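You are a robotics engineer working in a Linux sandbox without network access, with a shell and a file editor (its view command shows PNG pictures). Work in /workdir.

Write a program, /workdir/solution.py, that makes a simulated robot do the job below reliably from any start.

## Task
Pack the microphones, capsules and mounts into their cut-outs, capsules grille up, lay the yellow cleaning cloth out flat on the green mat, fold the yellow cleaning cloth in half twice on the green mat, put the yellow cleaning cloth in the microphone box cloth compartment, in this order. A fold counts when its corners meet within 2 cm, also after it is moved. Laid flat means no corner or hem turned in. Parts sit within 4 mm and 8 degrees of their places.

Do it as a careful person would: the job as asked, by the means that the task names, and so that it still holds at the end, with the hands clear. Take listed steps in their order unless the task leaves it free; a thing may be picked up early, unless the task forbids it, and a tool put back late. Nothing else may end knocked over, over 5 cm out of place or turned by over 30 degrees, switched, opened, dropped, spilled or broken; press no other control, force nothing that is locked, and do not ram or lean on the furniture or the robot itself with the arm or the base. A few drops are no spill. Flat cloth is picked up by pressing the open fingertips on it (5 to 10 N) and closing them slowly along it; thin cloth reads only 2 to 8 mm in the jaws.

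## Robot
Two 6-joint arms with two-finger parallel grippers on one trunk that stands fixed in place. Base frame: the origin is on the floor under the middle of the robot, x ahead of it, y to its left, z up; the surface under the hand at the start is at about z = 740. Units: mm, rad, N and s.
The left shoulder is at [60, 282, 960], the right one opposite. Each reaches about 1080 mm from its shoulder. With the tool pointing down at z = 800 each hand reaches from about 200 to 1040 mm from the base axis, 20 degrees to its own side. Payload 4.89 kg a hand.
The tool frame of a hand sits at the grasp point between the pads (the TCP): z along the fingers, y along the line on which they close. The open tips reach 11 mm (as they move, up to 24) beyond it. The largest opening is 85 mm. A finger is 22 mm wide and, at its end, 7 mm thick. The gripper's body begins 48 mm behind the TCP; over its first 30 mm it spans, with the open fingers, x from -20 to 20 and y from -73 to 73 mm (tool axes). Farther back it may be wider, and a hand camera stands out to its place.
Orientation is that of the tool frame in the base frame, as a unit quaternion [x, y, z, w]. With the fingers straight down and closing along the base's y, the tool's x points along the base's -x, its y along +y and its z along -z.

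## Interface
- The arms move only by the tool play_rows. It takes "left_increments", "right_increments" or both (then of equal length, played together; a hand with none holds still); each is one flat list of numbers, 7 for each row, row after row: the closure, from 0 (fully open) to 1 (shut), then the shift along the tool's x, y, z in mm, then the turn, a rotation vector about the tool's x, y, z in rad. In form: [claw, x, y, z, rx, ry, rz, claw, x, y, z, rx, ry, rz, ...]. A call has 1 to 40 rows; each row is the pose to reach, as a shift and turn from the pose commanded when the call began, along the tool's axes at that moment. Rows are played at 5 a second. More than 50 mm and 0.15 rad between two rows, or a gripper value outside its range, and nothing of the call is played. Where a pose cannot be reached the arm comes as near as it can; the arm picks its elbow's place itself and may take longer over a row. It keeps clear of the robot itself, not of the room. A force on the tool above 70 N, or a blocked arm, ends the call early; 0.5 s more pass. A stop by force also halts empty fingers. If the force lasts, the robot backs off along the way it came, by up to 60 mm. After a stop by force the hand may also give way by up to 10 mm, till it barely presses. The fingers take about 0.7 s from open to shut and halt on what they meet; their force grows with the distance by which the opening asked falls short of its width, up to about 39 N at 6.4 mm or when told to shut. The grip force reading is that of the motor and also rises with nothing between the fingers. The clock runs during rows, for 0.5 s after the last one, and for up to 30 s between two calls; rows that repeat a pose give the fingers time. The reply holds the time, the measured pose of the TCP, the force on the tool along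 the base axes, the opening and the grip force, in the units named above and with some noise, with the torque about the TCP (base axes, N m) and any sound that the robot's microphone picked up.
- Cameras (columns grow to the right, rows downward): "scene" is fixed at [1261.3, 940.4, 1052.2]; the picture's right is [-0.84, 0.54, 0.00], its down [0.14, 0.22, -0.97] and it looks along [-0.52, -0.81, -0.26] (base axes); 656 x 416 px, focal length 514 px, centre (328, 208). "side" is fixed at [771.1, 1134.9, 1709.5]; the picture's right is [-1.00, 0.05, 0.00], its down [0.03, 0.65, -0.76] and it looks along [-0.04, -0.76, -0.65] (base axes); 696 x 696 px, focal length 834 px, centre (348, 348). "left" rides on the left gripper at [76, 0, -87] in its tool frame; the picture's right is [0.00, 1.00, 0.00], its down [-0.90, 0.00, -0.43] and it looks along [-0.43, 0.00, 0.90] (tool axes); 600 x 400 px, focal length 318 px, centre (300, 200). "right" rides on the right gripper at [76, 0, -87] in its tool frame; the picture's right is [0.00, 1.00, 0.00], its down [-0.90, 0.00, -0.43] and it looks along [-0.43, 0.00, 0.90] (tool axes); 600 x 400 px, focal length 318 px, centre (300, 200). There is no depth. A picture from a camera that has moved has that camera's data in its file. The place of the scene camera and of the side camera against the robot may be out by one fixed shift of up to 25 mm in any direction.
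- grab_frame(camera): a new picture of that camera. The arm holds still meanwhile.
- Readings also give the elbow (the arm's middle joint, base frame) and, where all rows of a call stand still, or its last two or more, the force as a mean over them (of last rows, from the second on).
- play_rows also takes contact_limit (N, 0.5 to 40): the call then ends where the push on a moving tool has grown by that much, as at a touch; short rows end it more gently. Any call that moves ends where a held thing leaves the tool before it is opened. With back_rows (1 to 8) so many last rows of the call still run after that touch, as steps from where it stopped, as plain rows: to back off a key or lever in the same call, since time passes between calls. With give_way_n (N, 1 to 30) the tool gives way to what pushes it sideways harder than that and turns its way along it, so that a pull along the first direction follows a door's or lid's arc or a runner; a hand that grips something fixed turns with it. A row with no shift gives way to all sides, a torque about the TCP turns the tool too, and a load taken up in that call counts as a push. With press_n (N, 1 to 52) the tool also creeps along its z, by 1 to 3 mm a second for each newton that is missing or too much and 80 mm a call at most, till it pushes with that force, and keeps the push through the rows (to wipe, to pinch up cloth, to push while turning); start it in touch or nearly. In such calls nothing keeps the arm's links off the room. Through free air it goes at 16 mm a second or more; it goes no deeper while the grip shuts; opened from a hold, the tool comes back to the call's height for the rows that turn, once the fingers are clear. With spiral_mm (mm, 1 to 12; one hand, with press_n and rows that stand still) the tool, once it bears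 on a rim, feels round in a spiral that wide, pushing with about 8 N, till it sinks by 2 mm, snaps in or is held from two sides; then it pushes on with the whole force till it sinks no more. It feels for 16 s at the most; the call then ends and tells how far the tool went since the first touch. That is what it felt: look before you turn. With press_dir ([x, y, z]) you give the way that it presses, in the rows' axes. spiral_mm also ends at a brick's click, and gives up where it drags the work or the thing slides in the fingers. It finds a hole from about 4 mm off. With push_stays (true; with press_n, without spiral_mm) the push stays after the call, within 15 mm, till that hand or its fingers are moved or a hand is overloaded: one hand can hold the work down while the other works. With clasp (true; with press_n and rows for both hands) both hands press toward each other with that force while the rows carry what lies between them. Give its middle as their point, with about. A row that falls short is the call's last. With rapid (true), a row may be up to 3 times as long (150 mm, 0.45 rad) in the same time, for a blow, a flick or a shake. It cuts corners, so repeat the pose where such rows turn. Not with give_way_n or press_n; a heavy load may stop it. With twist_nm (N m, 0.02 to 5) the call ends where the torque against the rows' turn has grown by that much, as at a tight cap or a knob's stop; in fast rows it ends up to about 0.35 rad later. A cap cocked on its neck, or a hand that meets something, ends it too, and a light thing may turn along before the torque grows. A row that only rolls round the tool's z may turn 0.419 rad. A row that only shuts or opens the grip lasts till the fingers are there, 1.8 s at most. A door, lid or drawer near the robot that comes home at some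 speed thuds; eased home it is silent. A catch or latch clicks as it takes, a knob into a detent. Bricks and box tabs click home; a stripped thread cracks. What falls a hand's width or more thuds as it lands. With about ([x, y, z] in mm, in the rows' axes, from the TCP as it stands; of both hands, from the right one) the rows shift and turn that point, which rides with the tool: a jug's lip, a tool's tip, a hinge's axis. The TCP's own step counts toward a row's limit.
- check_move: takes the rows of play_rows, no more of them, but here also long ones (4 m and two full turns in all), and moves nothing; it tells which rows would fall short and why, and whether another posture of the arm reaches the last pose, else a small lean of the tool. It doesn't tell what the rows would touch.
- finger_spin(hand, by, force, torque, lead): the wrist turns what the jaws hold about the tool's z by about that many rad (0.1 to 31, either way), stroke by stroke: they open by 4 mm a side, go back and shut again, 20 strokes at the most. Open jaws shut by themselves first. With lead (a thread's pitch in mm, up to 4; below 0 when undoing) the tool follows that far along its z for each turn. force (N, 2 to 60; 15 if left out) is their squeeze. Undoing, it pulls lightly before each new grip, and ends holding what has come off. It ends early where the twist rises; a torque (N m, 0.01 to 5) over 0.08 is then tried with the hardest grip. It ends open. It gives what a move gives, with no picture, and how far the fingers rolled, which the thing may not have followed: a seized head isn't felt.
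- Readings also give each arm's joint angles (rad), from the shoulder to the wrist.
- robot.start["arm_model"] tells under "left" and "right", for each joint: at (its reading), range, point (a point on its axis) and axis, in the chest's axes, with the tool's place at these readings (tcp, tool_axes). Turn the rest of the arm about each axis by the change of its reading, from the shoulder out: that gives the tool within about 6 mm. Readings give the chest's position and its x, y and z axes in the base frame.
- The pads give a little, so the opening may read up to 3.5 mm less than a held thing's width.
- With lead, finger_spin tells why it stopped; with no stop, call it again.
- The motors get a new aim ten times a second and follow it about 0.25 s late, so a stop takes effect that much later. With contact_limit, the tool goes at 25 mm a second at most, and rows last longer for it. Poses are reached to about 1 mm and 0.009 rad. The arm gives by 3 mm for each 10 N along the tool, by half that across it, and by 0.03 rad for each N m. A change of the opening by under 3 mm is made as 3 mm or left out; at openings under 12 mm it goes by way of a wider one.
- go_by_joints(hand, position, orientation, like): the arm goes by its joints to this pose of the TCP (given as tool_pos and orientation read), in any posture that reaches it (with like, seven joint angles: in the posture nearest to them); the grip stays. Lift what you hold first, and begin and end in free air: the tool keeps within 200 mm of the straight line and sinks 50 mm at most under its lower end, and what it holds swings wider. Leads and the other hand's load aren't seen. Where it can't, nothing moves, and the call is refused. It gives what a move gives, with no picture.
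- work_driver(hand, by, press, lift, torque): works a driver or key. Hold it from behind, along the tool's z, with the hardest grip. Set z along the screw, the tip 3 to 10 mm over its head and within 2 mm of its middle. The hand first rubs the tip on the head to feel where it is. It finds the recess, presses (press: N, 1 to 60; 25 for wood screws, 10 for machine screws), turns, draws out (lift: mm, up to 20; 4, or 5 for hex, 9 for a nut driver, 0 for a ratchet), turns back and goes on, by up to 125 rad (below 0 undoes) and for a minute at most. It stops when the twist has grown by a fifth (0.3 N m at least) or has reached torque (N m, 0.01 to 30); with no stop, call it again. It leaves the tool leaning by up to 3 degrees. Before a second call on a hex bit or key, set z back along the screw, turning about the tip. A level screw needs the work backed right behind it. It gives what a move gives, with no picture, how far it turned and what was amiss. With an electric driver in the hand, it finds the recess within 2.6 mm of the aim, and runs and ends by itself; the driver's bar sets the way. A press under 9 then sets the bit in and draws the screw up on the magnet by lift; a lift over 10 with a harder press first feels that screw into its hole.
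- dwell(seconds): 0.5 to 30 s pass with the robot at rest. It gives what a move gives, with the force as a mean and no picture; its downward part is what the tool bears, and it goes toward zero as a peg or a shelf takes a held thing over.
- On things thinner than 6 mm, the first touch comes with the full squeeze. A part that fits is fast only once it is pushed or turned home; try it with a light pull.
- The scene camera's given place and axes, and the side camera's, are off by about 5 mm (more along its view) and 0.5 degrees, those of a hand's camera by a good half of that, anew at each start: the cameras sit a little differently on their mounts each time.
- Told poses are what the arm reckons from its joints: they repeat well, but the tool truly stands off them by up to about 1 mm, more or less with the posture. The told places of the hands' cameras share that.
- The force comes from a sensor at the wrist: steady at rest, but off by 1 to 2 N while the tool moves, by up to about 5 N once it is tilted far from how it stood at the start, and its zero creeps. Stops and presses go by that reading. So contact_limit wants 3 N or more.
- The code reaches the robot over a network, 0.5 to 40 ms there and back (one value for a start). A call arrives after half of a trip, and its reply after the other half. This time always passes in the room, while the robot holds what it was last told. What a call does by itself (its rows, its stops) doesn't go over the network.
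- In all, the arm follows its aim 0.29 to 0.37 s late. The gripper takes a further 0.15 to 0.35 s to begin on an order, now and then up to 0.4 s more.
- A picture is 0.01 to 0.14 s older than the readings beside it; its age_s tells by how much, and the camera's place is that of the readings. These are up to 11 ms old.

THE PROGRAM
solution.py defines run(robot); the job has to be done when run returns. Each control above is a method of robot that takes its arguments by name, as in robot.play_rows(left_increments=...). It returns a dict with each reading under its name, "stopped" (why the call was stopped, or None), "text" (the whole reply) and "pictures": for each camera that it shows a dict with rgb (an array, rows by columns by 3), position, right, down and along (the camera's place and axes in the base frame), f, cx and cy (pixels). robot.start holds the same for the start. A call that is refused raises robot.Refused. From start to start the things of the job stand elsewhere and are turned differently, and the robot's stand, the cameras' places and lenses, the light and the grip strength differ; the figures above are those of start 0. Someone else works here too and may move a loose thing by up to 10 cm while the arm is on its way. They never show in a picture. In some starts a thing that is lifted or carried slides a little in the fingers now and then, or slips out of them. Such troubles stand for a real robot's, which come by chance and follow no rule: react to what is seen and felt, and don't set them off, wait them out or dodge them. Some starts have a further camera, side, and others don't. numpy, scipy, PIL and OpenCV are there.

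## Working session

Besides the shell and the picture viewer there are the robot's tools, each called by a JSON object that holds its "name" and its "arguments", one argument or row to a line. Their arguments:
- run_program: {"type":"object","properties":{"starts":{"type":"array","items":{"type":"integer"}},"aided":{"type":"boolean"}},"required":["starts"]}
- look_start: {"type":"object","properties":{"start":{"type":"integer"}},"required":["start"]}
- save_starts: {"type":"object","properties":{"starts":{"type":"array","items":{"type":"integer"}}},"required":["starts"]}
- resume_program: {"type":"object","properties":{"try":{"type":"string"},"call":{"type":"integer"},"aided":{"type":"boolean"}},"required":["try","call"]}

Start 0 reads:
time: 0.0
left_tool_pos: [532.7, 284.9, 1035.9]
left_orientation: [0.001, 1.0, 0.0, 0.0]
left_force: [0.0, 0.0, 0.0]
left_ft_torque: [0.0, 0.0, 0.0]
left_opening: 85.2
left_grip_force: 0.0
left_joint angles: [0.002, -0.01, 0.0, 1.857, 1.848, 1.571, 0.0]
left_elbow: [56.0, 413.1, 1384.9]
right_tool_pos: [566.7, -264.7, 1005.8]
right_orientation: [0.001, 1.0, 0.0, -0.001]
right_force: [0.0, 0.0, 0.0]
right_ft_torque: [0.0, 0.0, 0.0]
right_opening: 85.2
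right_grip_force: 0.0
right_joint angles: [0.042, 0.106, 0.0, 1.815, 1.92, 1.571, 0.044]
right_elbow: [105.0, -411.0, 1382.9]
chest position: [0.1, -0.1, 960.1]
chest axes: [[1.0, 0.0, 0.0], [0.0, 1.0, 0.0], [0.0, 0.0, 1.0]]
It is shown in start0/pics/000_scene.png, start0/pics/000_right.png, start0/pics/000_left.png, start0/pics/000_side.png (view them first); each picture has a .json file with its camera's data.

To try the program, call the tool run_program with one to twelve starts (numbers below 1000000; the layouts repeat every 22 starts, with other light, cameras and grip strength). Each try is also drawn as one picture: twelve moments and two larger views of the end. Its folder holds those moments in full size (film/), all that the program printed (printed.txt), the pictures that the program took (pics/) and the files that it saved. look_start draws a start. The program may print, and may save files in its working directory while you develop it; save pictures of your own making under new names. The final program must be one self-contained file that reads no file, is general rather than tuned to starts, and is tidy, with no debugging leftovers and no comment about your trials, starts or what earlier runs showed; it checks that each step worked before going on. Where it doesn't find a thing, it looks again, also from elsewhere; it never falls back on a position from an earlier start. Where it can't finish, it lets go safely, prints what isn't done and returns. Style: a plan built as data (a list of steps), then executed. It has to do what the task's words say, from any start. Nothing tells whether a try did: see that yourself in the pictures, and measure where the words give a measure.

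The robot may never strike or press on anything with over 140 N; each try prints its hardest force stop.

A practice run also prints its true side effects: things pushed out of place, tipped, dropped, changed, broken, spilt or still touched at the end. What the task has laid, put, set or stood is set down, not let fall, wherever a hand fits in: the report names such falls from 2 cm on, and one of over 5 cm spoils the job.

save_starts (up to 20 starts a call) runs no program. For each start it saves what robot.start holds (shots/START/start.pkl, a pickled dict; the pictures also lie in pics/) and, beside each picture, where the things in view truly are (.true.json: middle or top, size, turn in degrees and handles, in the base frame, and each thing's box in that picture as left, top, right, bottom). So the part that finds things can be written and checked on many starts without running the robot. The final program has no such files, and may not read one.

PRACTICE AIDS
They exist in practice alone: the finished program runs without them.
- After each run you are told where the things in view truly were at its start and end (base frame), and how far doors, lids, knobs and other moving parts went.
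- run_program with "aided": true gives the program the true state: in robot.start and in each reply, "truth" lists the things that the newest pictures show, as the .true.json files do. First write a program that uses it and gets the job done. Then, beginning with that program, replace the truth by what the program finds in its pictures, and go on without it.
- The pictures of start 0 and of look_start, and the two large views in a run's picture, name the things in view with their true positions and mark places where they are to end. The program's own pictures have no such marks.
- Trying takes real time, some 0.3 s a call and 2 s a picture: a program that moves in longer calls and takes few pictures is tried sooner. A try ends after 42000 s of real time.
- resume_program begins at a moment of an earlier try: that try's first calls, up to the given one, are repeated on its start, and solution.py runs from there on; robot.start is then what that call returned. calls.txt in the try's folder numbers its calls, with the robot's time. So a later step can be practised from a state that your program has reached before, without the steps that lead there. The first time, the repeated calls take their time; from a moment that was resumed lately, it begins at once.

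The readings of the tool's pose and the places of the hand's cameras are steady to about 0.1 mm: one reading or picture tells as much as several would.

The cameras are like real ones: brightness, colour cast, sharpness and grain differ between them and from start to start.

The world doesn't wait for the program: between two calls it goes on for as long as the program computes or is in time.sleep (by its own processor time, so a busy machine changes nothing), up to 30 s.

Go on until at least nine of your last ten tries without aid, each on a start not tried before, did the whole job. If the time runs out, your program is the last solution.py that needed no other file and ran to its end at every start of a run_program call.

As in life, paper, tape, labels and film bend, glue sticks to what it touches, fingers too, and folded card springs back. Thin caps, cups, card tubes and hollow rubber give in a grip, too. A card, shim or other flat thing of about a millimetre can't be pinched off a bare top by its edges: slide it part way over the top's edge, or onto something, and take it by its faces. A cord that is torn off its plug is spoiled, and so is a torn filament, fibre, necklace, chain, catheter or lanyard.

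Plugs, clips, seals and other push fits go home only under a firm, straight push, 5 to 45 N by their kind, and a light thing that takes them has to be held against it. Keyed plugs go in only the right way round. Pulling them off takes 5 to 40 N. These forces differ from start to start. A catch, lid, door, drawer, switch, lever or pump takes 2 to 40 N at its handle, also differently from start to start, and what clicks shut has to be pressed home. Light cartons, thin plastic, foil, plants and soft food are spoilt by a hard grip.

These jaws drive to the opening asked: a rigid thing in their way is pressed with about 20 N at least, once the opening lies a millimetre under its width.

```bash
cd /workdir; ls -laR . | head -50; cat start0/pics/*.json; nproc; free -g; python3 -c "import sys,cv2,scipy,numpy;print(sys.version,cv2.__version__,scipy.__version__,numpy.__version__)"
```

```text
.:
total 16
drwxr-xr-x  4 agent agent 4096 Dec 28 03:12 .
drwxr-xr-x 22 root  root  4096 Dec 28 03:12 ..
drwxr-xr-x  2 agent agent 4096 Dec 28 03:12 pics
drwxr-xr-x  3 agent agent 4096 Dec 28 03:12 start0

./pics:
total 8
drwxr-xr-x 2 agent agent 4096 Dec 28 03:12 .
drwxr-xr-x 4 agent agent 4096 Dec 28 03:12 ..

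./start0:
total 12
drwxr-xr-x 3 agent agent 4096 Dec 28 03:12 .
drwxr-xr-x 4 agent agent 4096 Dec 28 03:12 ..
drwxr-xr-x 2 agent agent 4096 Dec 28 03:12 pics

./start0/pics:
total 1940
drwxr-xr-x 2 agent agent   4096 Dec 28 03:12 .
drwxr-xr-x 3 agent agent   4096 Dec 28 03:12 ..
-rw-r--r-- 1 agent agent    190 Jan  1  1970 000_left.json
-rw-r--r-- 1 agent agent 381355 Jan  1  1970 000_left.png
-rw-r--r-- 1 agent agent    194 Jan  1  1970 000_right.json
-rw-r--r-- 1 agent agent 355348 Jan  1  1970 000_right.png
-rw-r--r-- 1 agent agent    197 Jan  1  1970 000_scene.json
-rw-r--r-- 1 agent agent 417922 Jan  1  1970 000_scene.png
-rw-r--r-- 1 agent agent    195 Jan  1  1970 000_side.json
-rw-r--r-- 1 agent agent 798394 Jan  1  1970 000_side.png
{"position": [457.1, 284.9, 1122.5], "right": [0.0023, 1.0, 0.0], "down": [0.9028, -0.0022, 0.4301], "along": [0.4301, -0.001, -0.9028], "f": 317.5, "cx": 300.0, "cy": 200.0, "age_s": 0.092}{"position": [490.8, -263.9, 1092.2], "right": [0.003, 1.0, 0.0009], "down": [0.9036, -0.0031, 0.4283], "along": [0.4283, -0.0005, -0.9037], "f": 317.5, "cx": 300.0, "cy": 200.0, "age_s": 0.069}{"position": [1261.3, 940.4, 1052.2], "right": [-0.8439, 0.5365, 0.0], "down": [0.1401, 0.2204, -0.9653], "along": [-0.5178, -0.8146, -0.2612], "f": 514.2, "cx": 328.0, "cy": 208.0, "age_s": 0.092}{"position": [771.1, 1134.9, 1709.5], "right": [-0.9987, 0.0513, 0.0], "down": [0.0336, 0.6538, -0.756], "along": [-0.0388, -0.755, -0.6546], "f": 834.4, "cx": 348.0, "cy": 348.0, "age_s": 0.061}2
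               total        used        free      shared  buff/cache   available
Mem:               3           0           3           0           0           3
Swap:              0           0           0
3.13.15 (main, Aug  5 2026, 12:25:43) [GCC 15.3.0] 4.12.0 1.16.1 2.3.5
```

View /workdir/start0/pics/000_scene.png

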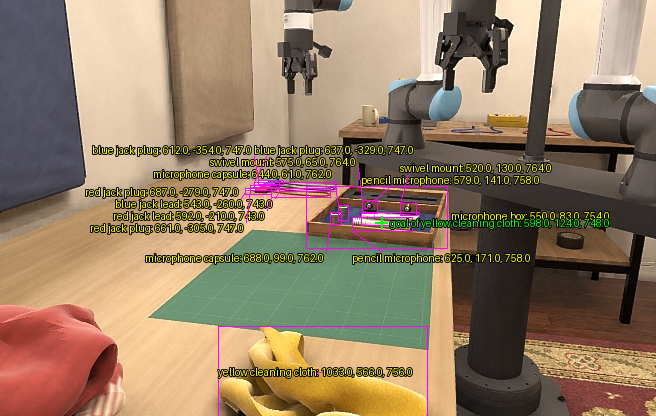

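View /workdir/start0/pics/000_right.png

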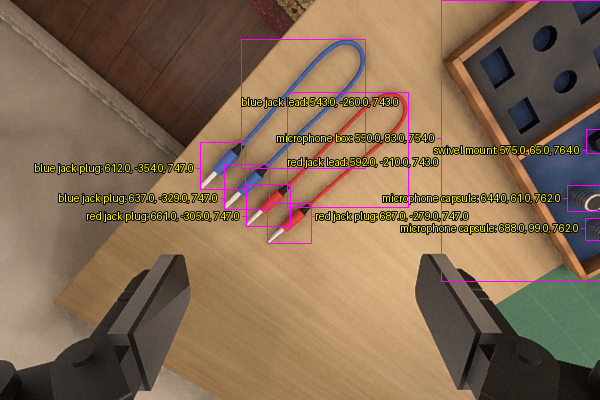

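View /workdir/start0/pics/000_left.png

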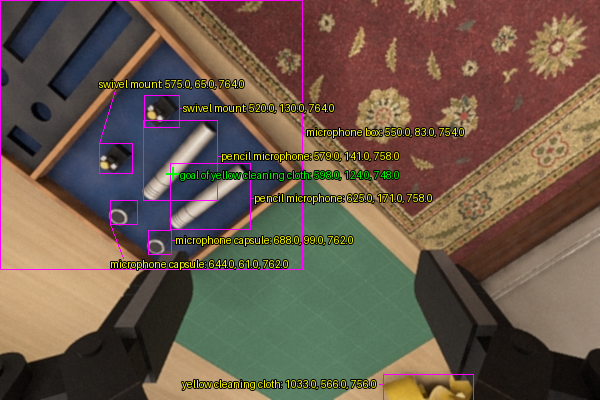

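View /workdir/start0/pics/000_side.png

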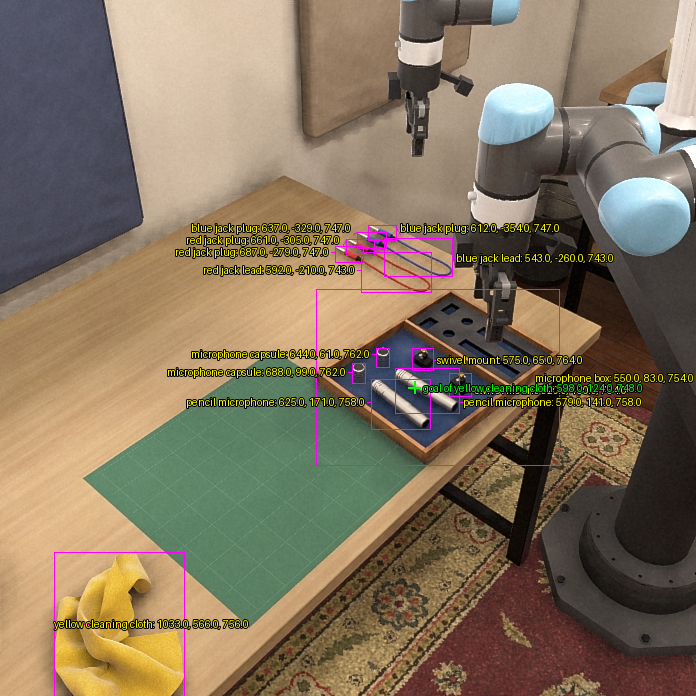

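{"name": "save_starts", "arguments": {
  "starts": [0,1,2,3,4,5,6,7,8,9,10,11]
}}

```text
shots/0: start.pkl, pics/000_scene.true.json, pics/000_right.true.json, pics/000_left.true.json, pics/000_side.true.json
shots/1: start.pkl, pics/000_scene.true.json, pics/000_right.true.json, pics/000_left.true.json, pics/000_side.true.json
shots/2: start.pkl, pics/000_scene.true.json, pics/000_right.true.json, pics/000_left.true.json, pics/000_side.true.json
shots/3: start.pkl, pics/000_scene.true.json, pics/000_right.true.json, pics/000_left.true.json, pics/000_side.true.json
shots/4: start.pkl, pics/000_scene.true.json, pics/000_right.true.json, pics/000_left.true.json, pics/000_side.true.json
shots/5: start.pkl, pics/000_scene.true.json, pics/000_right.true.json, pics/000_left.true.json, pics/000_side.true.json
shots/6: start.pkl, pics/000_scene.true.json, pics/000_right.true.json, pics/000_left.true.json, pics/000_side.true.json
shots/7: start.pkl, pics/000_scene.true.json, pics/000_right.true.json, pics/000_left.true.json, pics/000_side.true.json
shots/8: start.pkl, pics/000_scene.true.json, pics/000_right.true.json, pics/000_left.true.json, pics/000_side.true.json
shots/9: start.pkl, pics/000_scene.true.json, pics/000_right.true.json, pics/000_left.true.json, pics/000_side.true.json
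shots/10: start.pkl, pics/000_scene.true.json, pics/000_right.true.json, pics/000_left.true.json, pics/000_side.true.json
shots/11: start.pkl, pics/000_scene.true.json, pics/000_right.true.json, pics/000_left.true.json, pics/000_side.true.json
```

```bash
cd /workdir; ls shots/0 shots/0/pics; cat shots/0/pics/000_side.true.json; echo; python3 -c "
import pickle
d=pickle.load(open('shots/0/start.pkl','rb'))
for k,v in d.items():
    if k=='pictures':
        for c,p in v.items(): print(c,{a:(b if a!='rgb' else b.shape) for a,b in p.items()})
    else: print(k,v)
"
```

```text
shots/0:
pics
start.pkl

shots/0/pics:
000_left.json
000_left.png
000_left.true.json
000_right.json
000_right.png
000_right.true.json
000_scene.json
000_scene.png
000_scene.true.json
000_side.json
000_side.png
000_side.true.json
{"time_s": 0.0, "things": [{"name": "microphone box", "centre": [550.0, 83.0, 754.0], "size": [250.0, 340.0, 28.0], "yaw": -49.0, "tilt": 0, "foot_top_z": [740.0, 768.0], "box": [316, 289, 559, 465]}, {"name": "pencil microphone", "centre": [579.0, 141.0, 758.0], "size": [20.0, 20.0, 120.0], "yaw": 45.0, "tilt": 90, "foot_top_z": [748.0, 768.0], "box": [395, 368, 459, 413]}, {"name": "microphone capsule", "centre": [644.0, 61.0, 762.0], "size": [21.0, 21.0, 28.0], "yaw": 131.0, "tilt": 0, "foot_top_z": [748.0, 776.0], "box": [376, 348, 389, 367]}, {"name": "swivel mount", "centre": [520.0, 130.0, 764.0], "size": [20.0, 32.0, 33.0], "yaw": 37.0, "tilt": 0, "foot_top_z": [748.0, 781.0], "box": [449, 373, 471, 396]}, {"name": "pencil microphone", "centre": [625.0, 171.0, 758.0], "size": [20.0, 20.0, 120.0], "yaw": 38.0, "tilt": 90, "foot_top_z": [748.0, 768.0], "box": [371, 379, 430, 429]}, {"name": "microphone capsule", "centre": [688.0, 99.0, 762.0], "size": [21.0, 21.0, 28.0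], "yaw": 131.0, "tilt": 0, "foot_top_z": [748.0, 776.0], "box": [352, 363, 365, 383]}, {"name": "swivel mount", "centre": [575.0, 65.0, 764.0], "size": [20.0, 32.0, 33.0], "yaw": 44.0, "tilt": 0, "foot_top_z": [748.0, 781.0], "box": [412, 348, 433, 370]}, {"name": "yellow cleaning cloth", "centre": [1033.0, 566.0, 756.0], "corners": [[937.0, 633.0, 752.0], [1016.0, 436.0, 741.0], [1102.0, 509.0, 752.0], [1080.0, 676.0, 742.0]], "top_z": 797.0, "own_corners": [[1016.0, 436.0, 741.0], [1052.0, 541.0, 742.0], [1080.0, 676.0, 742.0], [947.0, 553.0, 742.0]], "lies_open": 0.31, "box": [54, 552, 184, 696]}, {"name": "green mat", "top": [845.0, 279.0, 740.0], "size": [400.0, 370.0], "yaw": -135.0}, {"name": "microphone box cloth compartment", "top": [598.0, 124.0, 748.0], "size": [234.0, 198.0], "yaw": -49.0}, {"name": "blue jack lead", "centre": [543.0, -260.0, 743.0], "corners": [[499.0, -201.0, 742.0], [484.0, -216.0, 742.0], [587.0, -329.0, 747.0], [612.0, -304.0, 747.0]], "top_z": 747.0, "box": [384, 238, 452, 276]}, {"name": "red jack lead", "centre": [592.0, -210.0, 743.0], "corners": [[549.0, -151.0, 742.0], [533.0, -167.0, 742.0], [636.0, -280.0, 747.0], [662.0, -255.0, 747.0]], "top_z": 747.0, "box": [361, 252, 431, 292]}, {"name": "blue jack plug", "centre": [637.0, -329.0, 747.0], "size": [14.0, 14.0, 74.0], "yaw": -135.0, "tilt": 90, "foot_top_z": [740.0, 754.0], "box": [357, 232, 386, 248]}, {"name": "blue jack plug", "centre": [612.0, -354.0, 747.0], "size": [14.0, 14.0, 74.0], "yaw": -135.0, "tilt": 90, "foot_top_z": [740.0, 754.0], "box": [368, 225, 396, 240]}, {"name": "red jack plug", "centre": [661.0, -305.0, 747.0], "size": [14.0, 14.0, 74.0], "yaw": -135.0, "tilt": 90, "foot_top_z": [740.0, 754.0], "box": [346, 239, 374, 255]}, {"name": "red jack plug", "centre":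 [687.0, -279.0, 747.0], "size": [14.0, 14.0, 74.0], "yaw": -135.0, "tilt": 90, "foot_top_z": [740.0, 754.0], "box": [335, 246, 363, 262]}]}
stopped None
text time: 0.0
left_tool_pos: [532.7, 284.9, 1035.9]
left_orientation: [0.001, 1.0, 0.0, 0.0]
left_force: [0.0, 0.0, 0.0]
left_ft_torque: [0.0, 0.0, 0.0]
left_opening: 85.2
left_grip_force: 0.0
left_joint angles: [0.002, -0.01, 0.0, 1.857, 1.848, 1.571, 0.0]
left_elbow: [56.0, 413.1, 1384.9]
right_tool_pos: [566.7, -264.7, 1005.8]
right_orientation: [0.001, 1.0, 0.0, -0.001]
right_force: [0.0, 0.0, 0.0]
right_ft_torque: [0.0, 0.0, 0.0]
right_opening: 85.2
right_grip_force: 0.0
right_joint angles: [0.042, 0.106, 0.0, 1.815, 1.92, 1.571, 0.044]
right_elbow: [105.0, -411.0, 1382.9]
chest position: [0.1, -0.1, 960.1]
chest axes: [[1.0, 0.0, 0.0], [0.0, 1.0, 0.0], [0.0, 0.0, 1.0]]
time 0.0
left_tool_pos [532.7, 284.9, 1035.9]
left_orientation [0.001, 1.0, 0.0, 0.0]
left_force [0.0, 0.0, 0.0]
left_ft_torque [0.0, 0.0, 0.0]
left_opening 85.2
left_grip_force 0.0
left_joint angles [0.002, -0.01, 0.0, 1.857, 1.848, 1.571, 0.0]
left_elbow [56.0, 413.1, 1384.9]
right_tool_pos [566.7, -264.7, 1005.8]
right_orientation [0.001, 1.0, 0.0, -0.001]
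right_force [0.0, 0.0, 0.0]
right_ft_torque [0.0, 0.0, 0.0]
right_opening 85.2
right_grip_force 0.0
right_joint angles [0.042, 0.106, 0.0, 1.815, 1.92, 1.571, 0.044]
right_elbow [105.0, -411.0, 1382.9]
chest position [0.1, -0.1, 960.1]
chest axes [[1.0, 0.0, 0.0], [0.0, 1.0, 0.0], [0.0, 0.0, 1.0]]
scene {'position': array([1261.3,  940.4, 1052.2]), 'right': array([-0.8439,  0.5365,  0.    ]), 'down': array([ 0.1401,  0.2204, -0.9653]), 'along': array([-0.5178, -0.8146, -0.2612]), 'f': 514.2, 'cx': 328.0, 'cy': 208.0, 'age_s': 0.092, 'rgb': (416, 656, 3)}
right {'position': array([ 490.8, -263.9, 1092.2]), 'right': array([3.e-03, 1.e+00, 9.e-04]), 'down': array([ 0.9036, -0.0031,  0.4283]), 'along': array([ 4.283e-01, -5.000e-04, -9.037e-01]), 'f': 317.5, 'cx': 300.0, 'cy': 200.0, 'age_s': 0.069, 'rgb': (400, 600, 3)}
left {'position': array([ 457.1,  284.9, 1122.5]), 'right': array([0.0023, 1.    , 0.    ]), 'down': array([ 0.9028, -0.0022,  0.4301]), 'along': array([ 0.4301, -0.001 , -0.9028]), 'f': 317.5, 'cx': 300.0, 'cy': 200.0, 'age_s': 0.092, 'rgb': (400, 600, 3)}
side {'position': array([ 771.1, 1134.9, 1709.5]), 'right': array([-0.9987,  0.0513,  0.    ]), 'down': array([ 0.0336,  0.6538, -0.756 ]), 'along': array([-0.0388, -0.755 , -0.6546]), 'f': 834.4, 'cx': 348.0, 'cy': 348.0, 'age_s': 0.061, 'rgb': (696, 696, 3)}
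arm_model {'left': {'at': [0.00209, -0.00995, 0.0, 1.85755, 1.84795, 1.57045, 0.00087], 'range': [[-2.96706, 2.96706], [-1.65806, 1.95477], [0.0, 0.0], [0.03491, 2.86234], [-1.15192, 4.76475], [-2.96706, 2.96706], [-3.05433, 3.05433]], 'point': [[60.0, 420.0, 0.0], [59.7, 282.0, 0.0], [59.7, 282.0, 0.0], [55.7, 413.0, 425.0], [432.8, 412.2, 317.9], [432.6, 285.2, 317.9], [532.6, 285.0, 217.9]], 'axis': [[0.0, 0.0, -1.0], [0.0021, 1.0, 0.0], [0.0, 0.0, 0.0], [0.0021, 1.0, 0.0], [-0.0021, -1.0, 0.0], [1.0, -0.0021, 0.0004], [-0.0004, 0.0003, 1.0]], 'slides': [False, False, False, False, False, False, False], 'tcp': [532.7, 285.0, 75.9], 'tool_axes': [[-1.0, 0.0012, -0.0004], [0.0012, 1.0, -0.0003], [0.0004, -0.0003, -1.0]]}, 'right': {'at': [0.04189, 0.10577, 0.0, 1.81549, 1.92021, 1.57027, 0.04363], 'range': [[-2.96706, 2.96706], [-1.65806, 1.95477], [0.0, 0.0], [0.03491, 2.86234], [-1.15192, 4.76475], [-2.96706, 2.96706], [-3.05433, 3.05433]], 'point': [[60.0, -420.0, 0.0], [54.2, -282.1, 0.0], [54.2, -282.1, 0.0], [104.6, -411.1, 422.6], [472.4, -395.7, 288.0], [467.1, -268.9, 288.0], [566.9, -264.6, 187.9]], 'axis': [[0.0, 0.0, 1.0], [-0.0418, 0.9991, 0.0], [0.0, 0.0, 0.0], [-0.0418, 0.9991, 0.0], [0.0418, -0.9991, 0.0], [-0.9991, -0.0418, 0.0012], [-0.0012, 0.0005, -1.0]], 'slides': [False, False, False, False, False, False, False], 'tcp': [566.7, -264.6, 45.8], 'tool_axes': [[-1.0, 0.0019, 0.0012], [0.0019, 1.0, 0.0005], [-0.0012, 0.0005, -1.0]]}}
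```

{"name": "save_starts", "arguments": {
  "starts": [12,13,14,15,16,17,18,19,20,21,22,23,44,45]
}}

```text
shots/12: start.pkl, pics/000_scene.true.json, pics/000_right.true.json, pics/000_left.true.json, pics/000_side.true.json
shots/13: start.pkl, pics/000_scene.true.json, pics/000_right.true.json, pics/000_left.true.json, pics/000_side.true.json
shots/14: start.pkl, pics/000_scene.true.json, pics/000_right.true.json, pics/000_left.true.json, pics/000_side.true.json
shots/15: start.pkl, pics/000_scene.true.json, pics/000_right.true.json, pics/000_left.true.json, pics/000_side.true.json
shots/16: start.pkl, pics/000_scene.true.json, pics/000_right.true.json, pics/000_left.true.json, pics/000_side.true.json
shots/17: start.pkl, pics/000_scene.true.json, pics/000_right.true.json, pics/000_left.true.json, pics/000_side.true.json
shots/18: start.pkl, pics/000_scene.true.json, pics/000_right.true.json, pics/000_left.true.json, pics/000_side.true.json
shots/19: start.pkl, pics/000_scene.true.json, pics/000_right.true.json, pics/000_left.true.json, pics/000_side.true.json
shots/20: start.pkl, pics/000_scene.true.json, pics/000_right.true.json, pics/000_left.true.json, pics/000_side.true.json
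shots/21: start.pkl, pics/000_scene.true.json, pics/000_right.true.json, pics/000_left.true.json, pics/000_side.true.json
shots/22: start.pkl, pics/000_scene.true.json, pics/000_right.true.json, pics/000_left.true.json, pics/000_side.true.json
shots/23: start.pkl, pics/000_scene.true.json, pics/000_right.true.json, pics/000_left.true.json, pics/000_side.true.json
shots/44: start.pkl, pics/000_scene.true.json, pics/000_right.true.json, pics/000_left.true.json, pics/000_side.true.json
shots/45: start.pkl, pics/000_scene.true.json, pics/000_right.true.json, pics/000_left.true.json, pics/000_side.true.json
```

```bash
cd /workdir; cat > tools_summary.py <<'E'
import json,glob,pickle,os,sys
import numpy as np
for s in sorted(int(x) for x in os.listdir('shots')):
    d=pickle.load(open(f'shots/{s}/start.pkl','rb'))
    th={}
    for f in glob.glob(f'shots/{s}/pics/*.true.json'):
        for t in json.load(open(f))['things']:
            k=(t['name'],tuple(t.get('centre',t.get('top'))))
            th[k]=t
    print('==',s,list(d['pictures']),d['left_tool_pos'],d['right_tool_pos'],d['chest position'])
    for k in sorted(th):
        t=th[k]
        if 'jack' in k[0]: continue
        print('   ',k,t.get('size'),t.get('yaw'),t.get('tilt'),t.get('own_corners',''),t.get('lies_open',''),t.get('top_z',''))
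E
python3 tools_summary.py | head -230
```

```text
== 0 ['scene', 'right', 'left', 'side'] [532.7, 284.9, 1035.9] [566.7, -264.7, 1005.8] [0.1, -0.1, 960.1]
    ('green mat', (845.0, 279.0, 740.0)) [400.0, 370.0] -135.0 None   
    ('microphone box', (550.0, 83.0, 754.0)) [250.0, 340.0, 28.0] -49.0 0   
    ('microphone box cloth compartment', (598.0, 124.0, 748.0)) [234.0, 198.0] -49.0 None   
    ('microphone capsule', (644.0, 61.0, 762.0)) [21.0, 21.0, 28.0] 131.0 0   
    ('microphone capsule', (688.0, 99.0, 762.0)) [21.0, 21.0, 28.0] 131.0 0   
    ('pencil microphone', (579.0, 141.0, 758.0)) [20.0, 20.0, 120.0] 45.0 90   
    ('pencil microphone', (625.0, 171.0, 758.0)) [20.0, 20.0, 120.0] 38.0 90   
    ('swivel mount', (520.0, 130.0, 764.0)) [20.0, 32.0, 33.0] 37.0 0   
    ('swivel mount', (575.0, 65.0, 764.0)) [20.0, 32.0, 33.0] 44.0 0   
    ('yellow cleaning cloth', (1033.0, 566.0, 756.0)) None None None [[1016.0, 436.0, 741.0], [1052.0, 541.0, 742.0], [1080.0, 676.0, 742.0], [947.0, 553.0, 742.0]] 0.31 797.0
== 1 ['scene', 'right', 'left', 'side'] [620.8, 296.0, 1030.6] [657.5, -247.6, 1067.4] [0.0, 0.1, 960.0]
    ('green mat', (845.0, 350.0, 740.0)) [400.0, 370.0] -135.0 None   
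    ('microphone box', (725.0, 58.0, 754.0)) [250.0, 340.0, 28.0] -124.0 0   
    ('microphone box cloth compartment', (777.0, 23.0, 748.0)) [234.0, 198.0] -124.0 None   
    ('microphone capsule', (730.0, -39.0, 762.0)) [21.0, 21.0, 28.0] 56.0 0   
    ('microphone capsule', (778.0, -71.0, 762.0)) [21.0, 21.0, 28.0] 56.0 0   
    ('pencil microphone', (788.0, 46.0, 758.0)) [20.0, 20.0, 120.0] -30.0 90   
    ('pencil microphone', (830.0, 9.0, 758.0)) [20.0, 20.0, 120.0] -37.0 90   
    ('swivel mount', (715.0, 29.0, 764.0)) [20.0, 32.0, 33.0] -31.0 0   
    ('swivel mount', (762.0, 100.0, 764.0)) [20.0, 32.0, 33.0] -38.0 0   
    ('yellow cleaning cloth', (1033.0, 603.0, 757.0)) None None None [[1017.0, 489.0, 741.0], [1040.0, 585.0, 740.0], [1072.0, 719.0, 743.0], [953.0, 560.0, 742.0]] 0.29 792.0
== 2 ['scene', 'right', 'left', 'side'] [571.5, 288.2, 1016.8] [658.0, -294.1, 990.2] [-0.2, 0.1, 959.9]
    ('green mat', (845.0, 350.0, 740.0)) [400.0, 370.0] -135.0 None   
    ('microphone box', (745.0, 128.0, 754.0)) [250.0, 340.0, 28.0] -112.0 0   
    ('microphone box cloth compartment', (803.0, 104.0, 748.0)) [234.0, 198.0] -112.0 None   
    ('microphone capsule', (769.0, 34.0, 762.0)) [21.0, 21.0, 28.0] 68.0 0   
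    ('microphone capsule', (823.0, 12.0, 762.0)) [21.0, 21.0, 28.0] 68.0 0   
    ('pencil microphone', (810.0, 128.0, 758.0)) [20.0, 20.0, 120.0] -18.0 90   
    ('pencil microphone', (858.0, 101.0, 758.0)) [20.0, 20.0, 120.0] -25.0 90   
    ('swivel mount', (741.0, 97.0, 764.0)) [20.0, 32.0, 33.0] -19.0 0   
    ('swivel mount', (773.0, 176.0, 764.0)) [20.0, 32.0, 33.0] -26.0 0   
    ('yellow cleaning cloth', (1011.0, 600.0, 756.0)) None None None [[995.0, 486.0, 741.0], [1006.0, 575.0, 741.0], [1025.0, 709.0, 745.0], [958.0, 554.0, 741.0]] 0.27 794.0
== 3 ['scene', 'right', 'left', 'side'] [705.3, 226.1, 981.5] [606.6, -318.2, 1000.3] [-0.2, 0.0, 960.0]
    ('green mat', (845.0, 350.0, 740.0)) [400.0, 370.0] -135.0 None   
    ('microphone box', (755.0, 47.0, 754.0)) [250.0, 340.0, 28.0] -127.0 0   
    ('microphone box cloth compartment', (805.0, 9.0, 748.0)) [234.0, 198.0] -127.0 None   
    ('microphone capsule', (754.0, -51.0, 762.0)) [21.0, 21.0, 28.0] 53.0 0   
    ('microphone capsule', (801.0, -85.0, 762.0)) [21.0, 21.0, 28.0] 53.0 0   
    ('pencil microphone', (818.0, 31.0, 758.0)) [20.0, 20.0, 120.0] -33.0 90   
    ('pencil microphone', (857.0, -8.0, 758.0)) [20.0, 20.0, 120.0] -40.0 90   
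    ('swivel mount', (743.0, 18.0, 764.0)) [20.0, 32.0, 33.0] -34.0 0   
    ('swivel mount', (794.0, 86.0, 764.0)) [20.0, 32.0, 33.0] -41.0 0   
    ('yellow cleaning cloth', (1059.0, 530.0, 758.0)) None None None [[1027.0, 411.0, 742.0], [1051.0, 503.0, 741.0], [1094.0, 639.0, 742.0], [991.0, 487.0, 741.0]] 0.28 798.0
== 4 ['scene', 'right', 'left', 'side'] [514.4, 223.2, 1015.3] [528.1, -188.8, 1050.7] [0.0, -0.0, 960.0]
    ('green mat', (845.0, 279.0, 740.0)) [400.0, 370.0] -135.0 None   
    ('microphone box', (677.0, 77.0, 754.0)) [250.0, 340.0, 28.0] -143.0 0   
    ('microphone box cloth compartment', (714.0, 27.0, 748.0)) [234.0, 198.0] -143.0 None   
    ('microphone capsule', (649.0, -16.0, 762.0)) [21.0, 21.0, 28.0] 37.0 0   
    ('microphone capsule', (684.0, -62.0, 762.0)) [21.0, 21.0, 28.0] 37.0 0   
    ('pencil microphone', (733.0, 44.0, 758.0)) [20.0, 20.0, 120.0] -49.0 90   
    ('pencil microphone', (760.0, -4.0, 758.0)) [20.0, 20.0, 120.0] -56.0 90   
    ('swivel mount', (657.0, 53.0, 764.0)) [20.0, 32.0, 33.0] -50.0 0   
    ('swivel mount', (725.0, 104.0, 764.0)) [20.0, 32.0, 33.0] -57.0 0   
    ('yellow cleaning cloth', (1053.0, 503.0, 759.0)) None None None [[1036.0, 389.0, 741.0], [1058.0, 484.0, 741.0], [1103.0, 602.0, 743.0], [964.0, 476.0, 742.0]] 0.29 797.0
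== 5 ['scene', 'right', 'left', 'side'] [532.4, 174.9, 990.6] [561.6, -304.0, 1010.6] [-0.1, -0.0, 960.0]
    ('green mat', (845.0, 279.0, 740.0)) [400.0, 370.0] -135.0 None   
    ('microphone box', (740.0, 8.0, 754.0)) [250.0, 340.0, 28.0] 158.0 0   
    ('microphone box cloth compartment', (717.0, -51.0, 748.0)) [234.0, 198.0] 158.0 None   
    ('microphone capsule', (624.0, -70.0, 762.0)) [21.0, 21.0, 28.0] -22.0 0   
    ('microphone capsule', (646.0, -17.0, 762.0)) [21.0, 21.0, 28.0] -22.0 0   
    ('pencil microphone', (714.0, -106.0, 758.0)) [20.0, 20.0, 120.0] -115.0 90   
    ('pencil microphone', (741.0, -57.0, 758.0)) [20.0, 20.0, 120.0] -108.0 90   
    ('swivel mount', (710.0, 12.0, 764.0)) [20.0, 32.0, 33.0] -109.0 0   
    ('swivel mount', (788.0, -20.0, 764.0)) [20.0, 32.0, 33.0] -116.0 0   
    ('yellow cleaning cloth', (1037.0, 557.0, 760.0)) None None None [[1020.0, 449.0, 741.0], [1027.0, 542.0, 741.0], [1038.0, 685.0, 742.0], [1020.0, 474.0, 766.0]] 0.24 797.0
== 6 ['scene', 'right', 'left', 'side'] [729.7, 334.7, 993.4] [614.4, -189.9, 1021.7] [0.0, 0.1, 960.1]
    ('green mat', (845.0, 279.0, 740.0)) [400.0, 370.0] -135.0 None   
    ('microphone box', (678.0, 146.0, 754.0)) [250.0, 340.0, 28.0] 35.0 0   
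    ('microphone box cloth compartment', (642.0, 198.0, 748.0)) [234.0, 198.0] 35.0 None   
    ('microphone capsule', (675.0, 286.0, 762.0)) [21.0, 21.0, 28.0] -145.0 0   
    ('microphone capsule', (708.0, 239.0, 762.0)) [21.0, 21.0, 28.0] -145.0 0   
    ('pencil microphone', (597.0, 230.0, 758.0)) [20.0, 20.0, 120.0] 122.0 90   
    ('pencil microphone', (623.0, 181.0, 758.0)) [20.0, 20.0, 120.0] 129.0 90   
    ('swivel mount', (629.0, 121.0, 764.0)) [20.0, 32.0, 33.0] 121.0 0   
    ('swivel mount', (698.0, 170.0, 764.0)) [20.0, 32.0, 33.0] 128.0 0   
    ('yellow cleaning cloth', (1039.0, 563.0, 760.0)) None None None [[1040.0, 452.0, 741.0], [1042.0, 546.0, 740.0], [1043.0, 694.0, 743.0], [998.0, 482.0, 766.0]] 0.27 795.0
== 7 ['scene', 'right', 'left', 'side'] [623.9, 307.6, 1028.5] [640.5, -309.9, 1061.5] [0.1, -0.0, 960.0]
    ('green mat', (845.0, 279.0, 740.0)) [400.0, 370.0] -135.0 None   
    ('microphone box', (682.0, 124.0, 754.0)) [250.0, 340.0, 28.0] 166.0 0   
    ('microphone box cloth compartment', (667.0, 62.0, 748.0)) [234.0, 198.0] 166.0 None   
    ('microphone capsule', (579.0, 30.0, 762.0)) [21.0, 21.0, 28.0] -14.0 0   
    ('microphone capsule', (593.0, 86.0, 762.0)) [21.0, 21.0, 28.0] -14.0 0   
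    ('pencil microphone', (672.0, 8.0, 758.0)) [20.0, 20.0, 120.0] -107.0 90   
    ('pencil microphone', (692.0, 59.0, 758.0)) [20.0, 20.0, 120.0] -100.0 90   
    ('swivel mount', (651.0, 123.0, 764.0)) [20.0, 32.0, 33.0] -101.0 0   
    ('swivel mount', (734.0, 103.0, 764.0)) [20.0, 32.0, 33.0] -108.0 0   
    ('yellow cleaning cloth', (990.0, 506.0, 758.0)) None None None [[968.0, 396.0, 741.0], [997.0, 490.0, 741.0], [990.0, 632.0, 741.0], [924.0, 453.0, 743.0]] 0.28 791.0
== 8 ['scene', 'right', 'left', 'side'] [548.2, 117.3, 1073.5] [613.1, -258.1, 1021.1] [-0.0, -0.1, 960.0]
    ('green mat', (845.0, 279.0, 740.0)) [400.0, 370.0] -135.0 None   
    ('microphone box', (722.0, -9.0, 754.0)) [250.0, 340.0, 28.0] -123.0 0   
    ('microphone box cloth compartment', (774.0, -44.0, 748.0)) [234.0, 198.0] -123.0 None   
    ('microphone capsule', (727.0, -106.0, 762.0)) [21.0, 21.0, 28.0] 57.0 0   
    ('microphone capsule', (776.0, -138.0, 762.0)) [21.0, 21.0, 28.0] 57.0 0   
    ('pencil microphone', (786.0, -21.0, 758.0)) [20.0, 20.0, 120.0] -30.0 90   
    ('pencil microphone', (828.0, -57.0, 758.0)) [20.0, 20.0, 120.0] -37.0 90   
    ('swivel mount', (712.0, -38.0, 764.0)) [20.0, 32.0, 33.0] -30.0 0   
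    ('swivel mount', (759.0, 32.0, 764.0)) [20.0, 32.0, 33.0] -37.0 0   
    ('yellow cleaning cloth', (1037.0, 539.0, 757.0)) None None None [[1006.0, 424.0, 741.0], [1044.0, 520.0, 740.0], [1068.0, 660.0, 746.0], [960.0, 510.0, 741.0]] 0.29 794.0
== 9 ['scene', 'right', 'left', 'side'] [607.4, 313.2, 1079.6] [544.8, -265.7, 1043.1] [-0.1, -0.1, 960.1]
    ('green mat', (845.0, 350.0, 740.0)) [400.0, 370.0] -135.0 None   
    ('microphone box', (711.0, 95.0, 754.0)) [250.0, 340.0, 28.0] -84.0 0   
    ('microphone box cloth compartment', (774.0, 102.0, 748.0)) [234.0, 198.0] -84.0 None   
    ('microphone capsule', (778.0, 24.0, 762.0)) [21.0, 21.0, 28.0] 96.0 0   
    ('microphone capsule', (835.0, 30.0, 762.0)) [21.0, 21.0, 28.0] 96.0 0   
    ('pencil microphone', (768.0, 126.0, 758.0)) [20.0, 20.0, 120.0] 10.0 90   
    ('pencil microphone', (824.0, 125.0, 758.0)) [20.0, 20.0, 120.0] 3.0 90   
    ('swivel mount', (713.0, 150.0, 764.0)) [20.0, 32.0, 33.0] 2.0 0   
    ('swivel mount', (723.0, 66.0, 764.0)) [20.0, 32.0, 33.0] 9.0 0   
    ('yellow cleaning cloth', (1052.0, 570.0, 757.0)) None None None [[1026.0, 456.0, 741.0], [1041.0, 556.0, 741.0], [1075.0, 698.0, 743.0], [984.0, 510.0, 741.0]] 0.28 790.0
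== 10 ['scene', 'right', 'left', 'side'] [575.7, 269.0, 1080.6] [711.7, -276.6, 985.4] [0.0, 0.0, 960.0]
    ('green mat', (880.0, 314.0, 740.0)) [400.0, 370.0] -135.0 None   
    ('microphone box', (796.0, 66.0, 754.0)) [250.0, 340.0, 28.0] 7.0 0   
    ('microphone box cloth compartment', (788.0, 128.0, 748.0)) [234.0, 198.0] 7.0 None   
    ('microphone capsule', (858.0, 190.0, 762.0)) [21.0, 21.0, 28.0] -173.0 0   
    ('microphone capsule', (866.0, 133.0, 762.0)) [21.0, 21.0, 28.0] -173.0 0   
    ('pencil microphone', (763.0, 122.0, 758.0)) [20.0, 20.0, 120.0] 101.0 90   
    ('pencil microphone', (763.0, 177.0, 758.0)) [20.0, 20.0, 120.0] 94.0 90   
    ('swivel mount', (740.0, 67.0, 764.0)) [20.0, 32.0, 33.0] 93.0 0   
    ('swivel mount', (824.0, 77.0, 764.0)) [20.0, 32.0, 33.0] 100.0 0   
    ('yellow cleaning cloth', (1066.0, 599.0, 758.0)) None None None [[1055.0, 483.0, 741.0], [1073.0, 584.0, 741.0], [1068.0, 744.0, 741.0], [998.0, 539.0, 741.0]] 0.28 796.0
== 11 ['scene', 'right', 'left', 'side'] [631.0, 303.2, 994.1] [541.6, -144.4, 1044.0] [-0.1, 0.0, 960.1]
    ('green mat', (845.0, 350.0, 740.0)) [400.0, 370.0] -135.0 None   
    ('microphone box', (742.0, 89.0, 754.0)) [250.0, 340.0, 28.0] 92.0 0   
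    ('microphone box cloth compartment', (679.0, 87.0, 748.0)) [234.0, 198.0] 92.0 None   
    ('microphone capsule', (624.0, 163.0, 762.0)) [21.0, 21.0, 28.0] -88.0 0   
    ('microphone capsule', (682.0, 165.0, 762.0)) [21.0, 21.0, 28.0] -88.0 0   
    ('pencil microphone', (628.0, 68.0, 758.0)) [20.0, 20.0, 120.0] 179.0 90   
    ('pencil microphone', (683.0, 62.0, 758.0)) [20.0, 20.0, 120.0] -174.0 90   
    ('swivel mount', (733.0, 119.0, 764.0)) [20.0, 32.0, 33.0] -175.0 0   
    ('swivel mount', (736.0, 34.0, 764.0)) [20.0, 32.0, 33.0] 178.0 0   
    ('yellow cleaning cloth', (1020.0, 593.0, 758.0)) None None None [[1004.0, 479.0, 741.0], [1013.0, 571.0, 741.0], [1046.0, 690.0, 745.0], [975.0, 542.0, 753.0]] 0.24 796.0
== 12 ['scene', 'right', 'left', 'side'] [632.1, 271.7, 992.5] [521.2, -205.7, 1030.2] [0.1, 0.2, 960.1]
    ('green mat', (845.0, 350.0, 740.0)) [400.0, 370.0] -135.0 None   
    ('microphone box', (675.0, 139.0, 754.0)) [250.0, 340.0, 28.0] -80.0 0   
    ('microphone box cloth compartment', (737.0, 150.0, 748.0)) [234.0, 198.0] -80.0 None   
    ('microphone capsule', (746.0, 72.0, 762.0)) [21.0, 21.0, 28.0] 100.0 0   
    ('microphone capsule', (803.0, 82.0, 762.0)) [21.0, 21.0, 28.0] 100.0 0   
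    ('pencil microphone', (730.0, 174.0, 758.0)) [20.0, 20.0, 120.0] 14.0 90   
    ('pencil microphone', (786.0, 177.0, 758.0)) [20.0, 20.0, 120.0] 7.0 90   
    ('swivel mount', (674.0, 195.0, 764.0)) [20.0, 32.0, 33.0] 6.0 0   
    ('swivel mount', (688.0, 111.0, 764.0)) [20.0, 32.0, 33.0] 13.0 0   
    ('yellow cleaning cloth', (999.0, 614.0, 759.0)) None None None [[982.0, 501.0, 741.0], [989.0, 597.0, 741.0], [1018.0, 730.0, 741.0], [958.0, 565.0, 755.0]] 0.23 799.0
== 13 ['scene', 'right', 'left', 'side'] [564.6, 209.0, 1044.0] [599.3, -210.9, 1032.8] [-0.1, 0.0, 959.9]
    ('green mat', (845.0, 350.0, 740.0)) [400.0, 370.0] -135.0 None   
    ('microphone box', (672.0, 49.0, 754.0)) [250.0, 340.0, 28.0] 48.0 0   
    ('microphone box cloth compartment', (625.0, 91.0, 748.0)) [234.0, 198.0] 48.0 None   
    ('microphone capsule', (637.0, 184.0, 762.0)) [21.0, 21.0, 28.0] -132.0 0   
    ('microphone capsule', (680.0, 146.0, 762.0)) [21.0, 21.0, 28.0] -132.0 0   
    ('pencil microphone', (574.0, 112.0, 758.0)) [20.0, 20.0, 120.0] 135.0 90   
    ('pencil microphone', (611.0, 70.0, 758.0)) [20.0, 20.0, 120.0] 142.0 90   
    ('swivel mount', (630.0, 13.0, 764.0)) [20.0, 32.0, 33.0] 134.0 0   
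    ('swivel mount', (686.0, 77.0, 764.0)) [20.0, 32.0, 33.0] 141.0 0   
    ('yellow cleaning cloth', (1011.0, 580.0, 756.0)) None None None [[988.0, 459.0, 741.0], [1006.0, 558.0, 741.0], [1023.0, 698.0, 743.0], [950.0, 531.0, 742.0]] 0.27 792.0
== 14 ['scene', 'right', 'left', 'side'] [614.0, 266.0, 1009.0] [519.5, -211.1, 1013.7] [0.0, -0.2, 960.1]
    ('green mat', (845.0, 279.0, 740.0)) [400.0, 370.0] -135.0 None   
    ('microphone box', (689.0, 93.0, 754.0)) [250.0, 340.0, 28.0] 164.0 0   
    ('microphone box cloth compartment', (672.0, 33.0, 748.0)) [234.0, 198.0] 164.0 None   
    ('microphone capsule', (583.0, 2.0, 762.0)) [21.0, 21.0, 28.0] -16.0 0   
    ('microphone capsule', (599.0, 58.0, 762.0)) [21.0, 21.0, 28.0] -16.0 0   
    ('pencil microphone', (676.0, -22.0, 758.0)) [20.0, 20.0, 120.0] -109.0 90   
    ('pencil microphone', (697.0, 29.0, 758.0)) [20.0, 20.0, 120.0] -102.0 90   
    ('swivel mount', (658.0, 94.0, 764.0)) [20.0, 32.0, 33.0] -103.0 0   
    ('swivel mount', (740.0, 71.0, 764.0)) [20.0, 32.0, 33.0] -110.0 0   
    ('yellow cleaning cloth', (1041.0, 549.0, 761.0)) None None None [[1015.0, 438.0, 741.0], [1036.0, 535.0, 741.0], [1056.0, 679.0, 742.0], [1008.0, 466.0, 779.0]] 0.2 806.0
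== 15 ['scene', 'right', 'left', 'side'] [542.8, 138.4, 1089.7] [585.0, -287.9, 1060.4] [-0.0, -0.0, 959.8]
    ('green mat', (400.0, 195.0, 740.0)) [400.0, 370.0] -90.0 None   
    ('microphone box', (493.0, -83.0, 754.0)) [250.0, 340.0, 28.0] 63.0 0   
    ('microphone box cloth compartment', (437.0, -54.0, 748.0)) [234.0, 198.0] 63.0 None   
    ('microphone capsule', (426.0, 40.0, 762.0)) [21.0, 21.0, 28.0] -117.0 0   
    ('microphone capsule', (478.0, 13.0, 762.0)) [21.0, 21.0, 28.0] -117.0 0   
    ('pencil microphone', (383.0, -46.0, 758.0)) [20.0, 20.0, 120.0] 150.0 90   
    ('pencil microphone', (428.0, -78.0, 758.0)) [20.0, 20.0, 120.0] 157.0 90   
    ('swivel mount', (461.0, -128.0, 764.0)) [20.0, 32.0, 33.0] 149.0 0   
    ('swivel mount', (500.0, -53.0, 764.0)) [20.0, 32.0, 33.0] 156.0 0   
    ('yellow cleaning cloth', (385.0, 493.0, 759.0)) None None None [[451.0, 400.0, 741.0], [401.0, 479.0, 740.0], [359.0, 604.0, 744.0], [359.0, 414.0, 743.0]] 0.26 800.0
== 16 ['scene', 'right', 'left', 'side'] [628.9, 238.5, 1048.2] [688.0, -299.6, 980.6] [-0.1, -0.0, 959.9]
    ('green mat', (845.0, 279.0, 740.0)) [400.0, 370.0] -135.0 None   
    ('microphone box', (693.0, 41.0, 754.0)) [250.0, 340.0, 28.0] 42.0 0   
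    ('microphone box cloth compartment', (650.0, 87.0, 748.0)) [234.0, 198.0] 42.0 None   
    ('microphone capsule', (672.0, 179.0, 762.0)) [21.0, 21.0, 28.0] -138.0 0   
    ('microphone capsule', (711.0, 136.0, 762.0)) [21.0, 21.0, 28.0] -138.0 0   
    ('pencil microphone', (602.0, 114.0, 758.0)) [20.0, 20.0, 120.0] 129.0 90   
    ('pencil microphone', (634.0, 68.0, 758.0)) [20.0, 20.0, 120.0] 136.0 90   
    ('swivel mount', (647.0, 10.0, 764.0)) [20.0, 32.0, 33.0] 128.0 0   
    ('swivel mount', (709.0, 67.0, 764.0)) [20.0, 32.0, 33.0] 135.0 0   
    ('yellow cleaning cloth', (1038.0, 513.0, 758.0)) None None None [[1013.0, 401.0, 741.0], [1032.0, 494.0, 741.0], [1055.0, 653.0, 741.0], [994.0, 442.0, 759.0]] 0.26 796.0
== 17 ['scene', 'right', 'left', 'side'] [604.0, 250.8, 1009.8] [641.2, -220.5, 992.1] [0.3, -0.0, 960.1]
    ('green mat', (845.0, 279.0, 740.0)) [400.0, 370.0] -135.0 None   
    ('microphone box', (646.0, 187.0, 754.0)) [250.0, 340.0, 28.0] -50.0 0   
    ('microphone box cloth compartment', (694.0, 228.0, 748.0)) [234.0, 198.0] -50.0 None   
    ('microphone capsule', (740.0, 165.0, 762.0)) [21.0, 21.0, 28.0] 130.0 0   
    ('microphone capsule', (785.0, 203.0, 762.0)) [21.0, 21.0, 28.0] 130.0 0   
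    ('pencil microphone', (675.0, 245.0, 758.0)) [20.0, 20.0, 120.0] 44.0 90   
    ('pencil microphone', (722.0, 275.0, 758.0)) [20.0, 20.0, 120.0] 37.0 90   
    ('swivel mount', (616.0, 234.0, 764.0)) [20.0, 32.0, 33.0] 36.0 0   
    ('swivel mount', (671.0, 169.0, 764.0)) [20.0, 32.0, 33.0] 43.0 0   
    ('yellow cleaning cloth', (1027.0, 601.0, 758.0)) None None None [[1016.0, 486.0, 741.0], [1027.0, 575.0, 741.0], [1042.0, 712.0, 745.0], [973.0, 564.0, 741.0]] 0.27 798.0
== 18 ['scene', 'right', 'left', 'side'] [590.1, 214.9, 1076.9] [686.4, -383.6, 998.6] [0.0, -0.0, 959.9]
    ('green mat', (845.0, 350.0, 740.0)) [400.0, 370.0] -135.0 None   
    ('microphone box', (706.0, 7.0, 754.0)) [250.0, 340.0, 28.0] -137.0 0   
    ('microphone box cloth compartment', (749.0, -39.0, 748.0)) [234.0, 198.0] -137.0 None   
    ('microphone capsule', (688.0, -88.0, 762.0)) [21.0, 21.0, 28.0] 43.0 0   
    ('microphone capsule', (727.0, -131.0, 762.0)) [21.0, 21.0, 28.0] 43.0 0   
    ('pencil microphone', (765.0, -20.0, 758.0)) [20.0, 20.0, 120.0] -43.0 90   
    ('pencil microphone', (797.0, -65.0, 758.0)) [20.0, 20.0, 120.0] -50.0 90   
    ('swivel mount', (689.0, -19.0, 764.0)) [20.0, 32.0, 33.0] -44.0 0   
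    ('swivel mount', (752.0, 39.0, 764.0)) [20.0, 32.0, 33.0] -51.0 0   
    ('yellow cleaning cloth', (1020.0, 576.0, 759.0)) None None None [[992.0, 458.0, 741.0], [1022.0, 558.0, 741.0], [1013.0, 700.0, 741.0], [962.0, 521.0, 741.0]] 0.26 805.0
== 19 ['scene', 'right', 'left', 'side'] [580.9, 234.9, 1083.7] [640.6, -283.1, 1006.1] [-0.1, -0.1, 960.0]
    ('green mat', (845.0, 350.0, 740.0)) [400.0, 370.0] -135.0 None   
    ('microphone box', (715.0, 102.0, 754.0)) [250.0, 340.0, 28.0] 112.0 0   
    ('microphone box cloth compartment', (657.0, 79.0, 748.0)) [234.0, 198.0] 112.0 None   
    ('microphone capsule', (579.0, 132.0, 762.0)) [21.0, 21.0, 28.0] -68.0 0   
    ('microphone capsule', (633.0, 153.0, 762.0)) [21.0, 21.0, 28.0] -68.0 0   
    ('pencil microphone', (615.0, 43.0, 758.0)) [20.0, 20.0, 120.0] -161.0 90   
    ('pencil microphone', (669.0, 57.0, 758.0)) [20.0, 20.0, 120.0] -154.0 90   
    ('swivel mount', (697.0, 127.0, 764.0)) [20.0, 32.0, 33.0] -155.0 0   
    ('swivel mount', (728.0, 48.0, 764.0)) [20.0, 32.0, 33.0] -162.0 0   
    ('yellow cleaning cloth', (1006.0, 617.0, 759.0)) None None None [[992.0, 506.0, 741.0], [1009.0, 606.0, 740.0], [1013.0, 722.0, 742.0], [986.0, 538.0, 763.0]] 0.25 801.0
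== 20 ['scene', 'right', 'left', 'side'] [672.7, 213.7, 1018.7] [532.0, -337.5, 1066.2] [-0.1, 0.0, 959.9]
    ('green mat', (845.0, 208.0, 740.0)) [400.0, 370.0] -135.0 None   
    ('microphone box', (693.0, -89.0, 754.0)) [250.0, 340.0, 28.0] 36.0 0   
    ('microphone box cloth compartment', (655.0, -39.0, 748.0)) [234.0, 198.0] 36.0 None   
    ('microphone capsule', (687.0, 50.0, 762.0)) [21.0, 21.0, 28.0] -144.0 0   
    ('microphone capsule', (721.0, 4.0, 762.0)) [21.0, 21.0, 28.0] -144.0 0   
    ('pencil microphone', (610.0, -7.0, 758.0)) [20.0, 20.0, 120.0] 123.0 90   
    ('pencil microphone', (637.0, -56.0, 758.0)) [20.0, 20.0, 120.0] 130.0 90   
    ('swivel mount', (644.0, -116.0, 764.0)) [20.0, 32.0, 33.0] 122.0 0   
    ('swivel mount', (712.0, -65.0, 764.0)) [20.0, 32.0, 33.0] 129.0 0   
```

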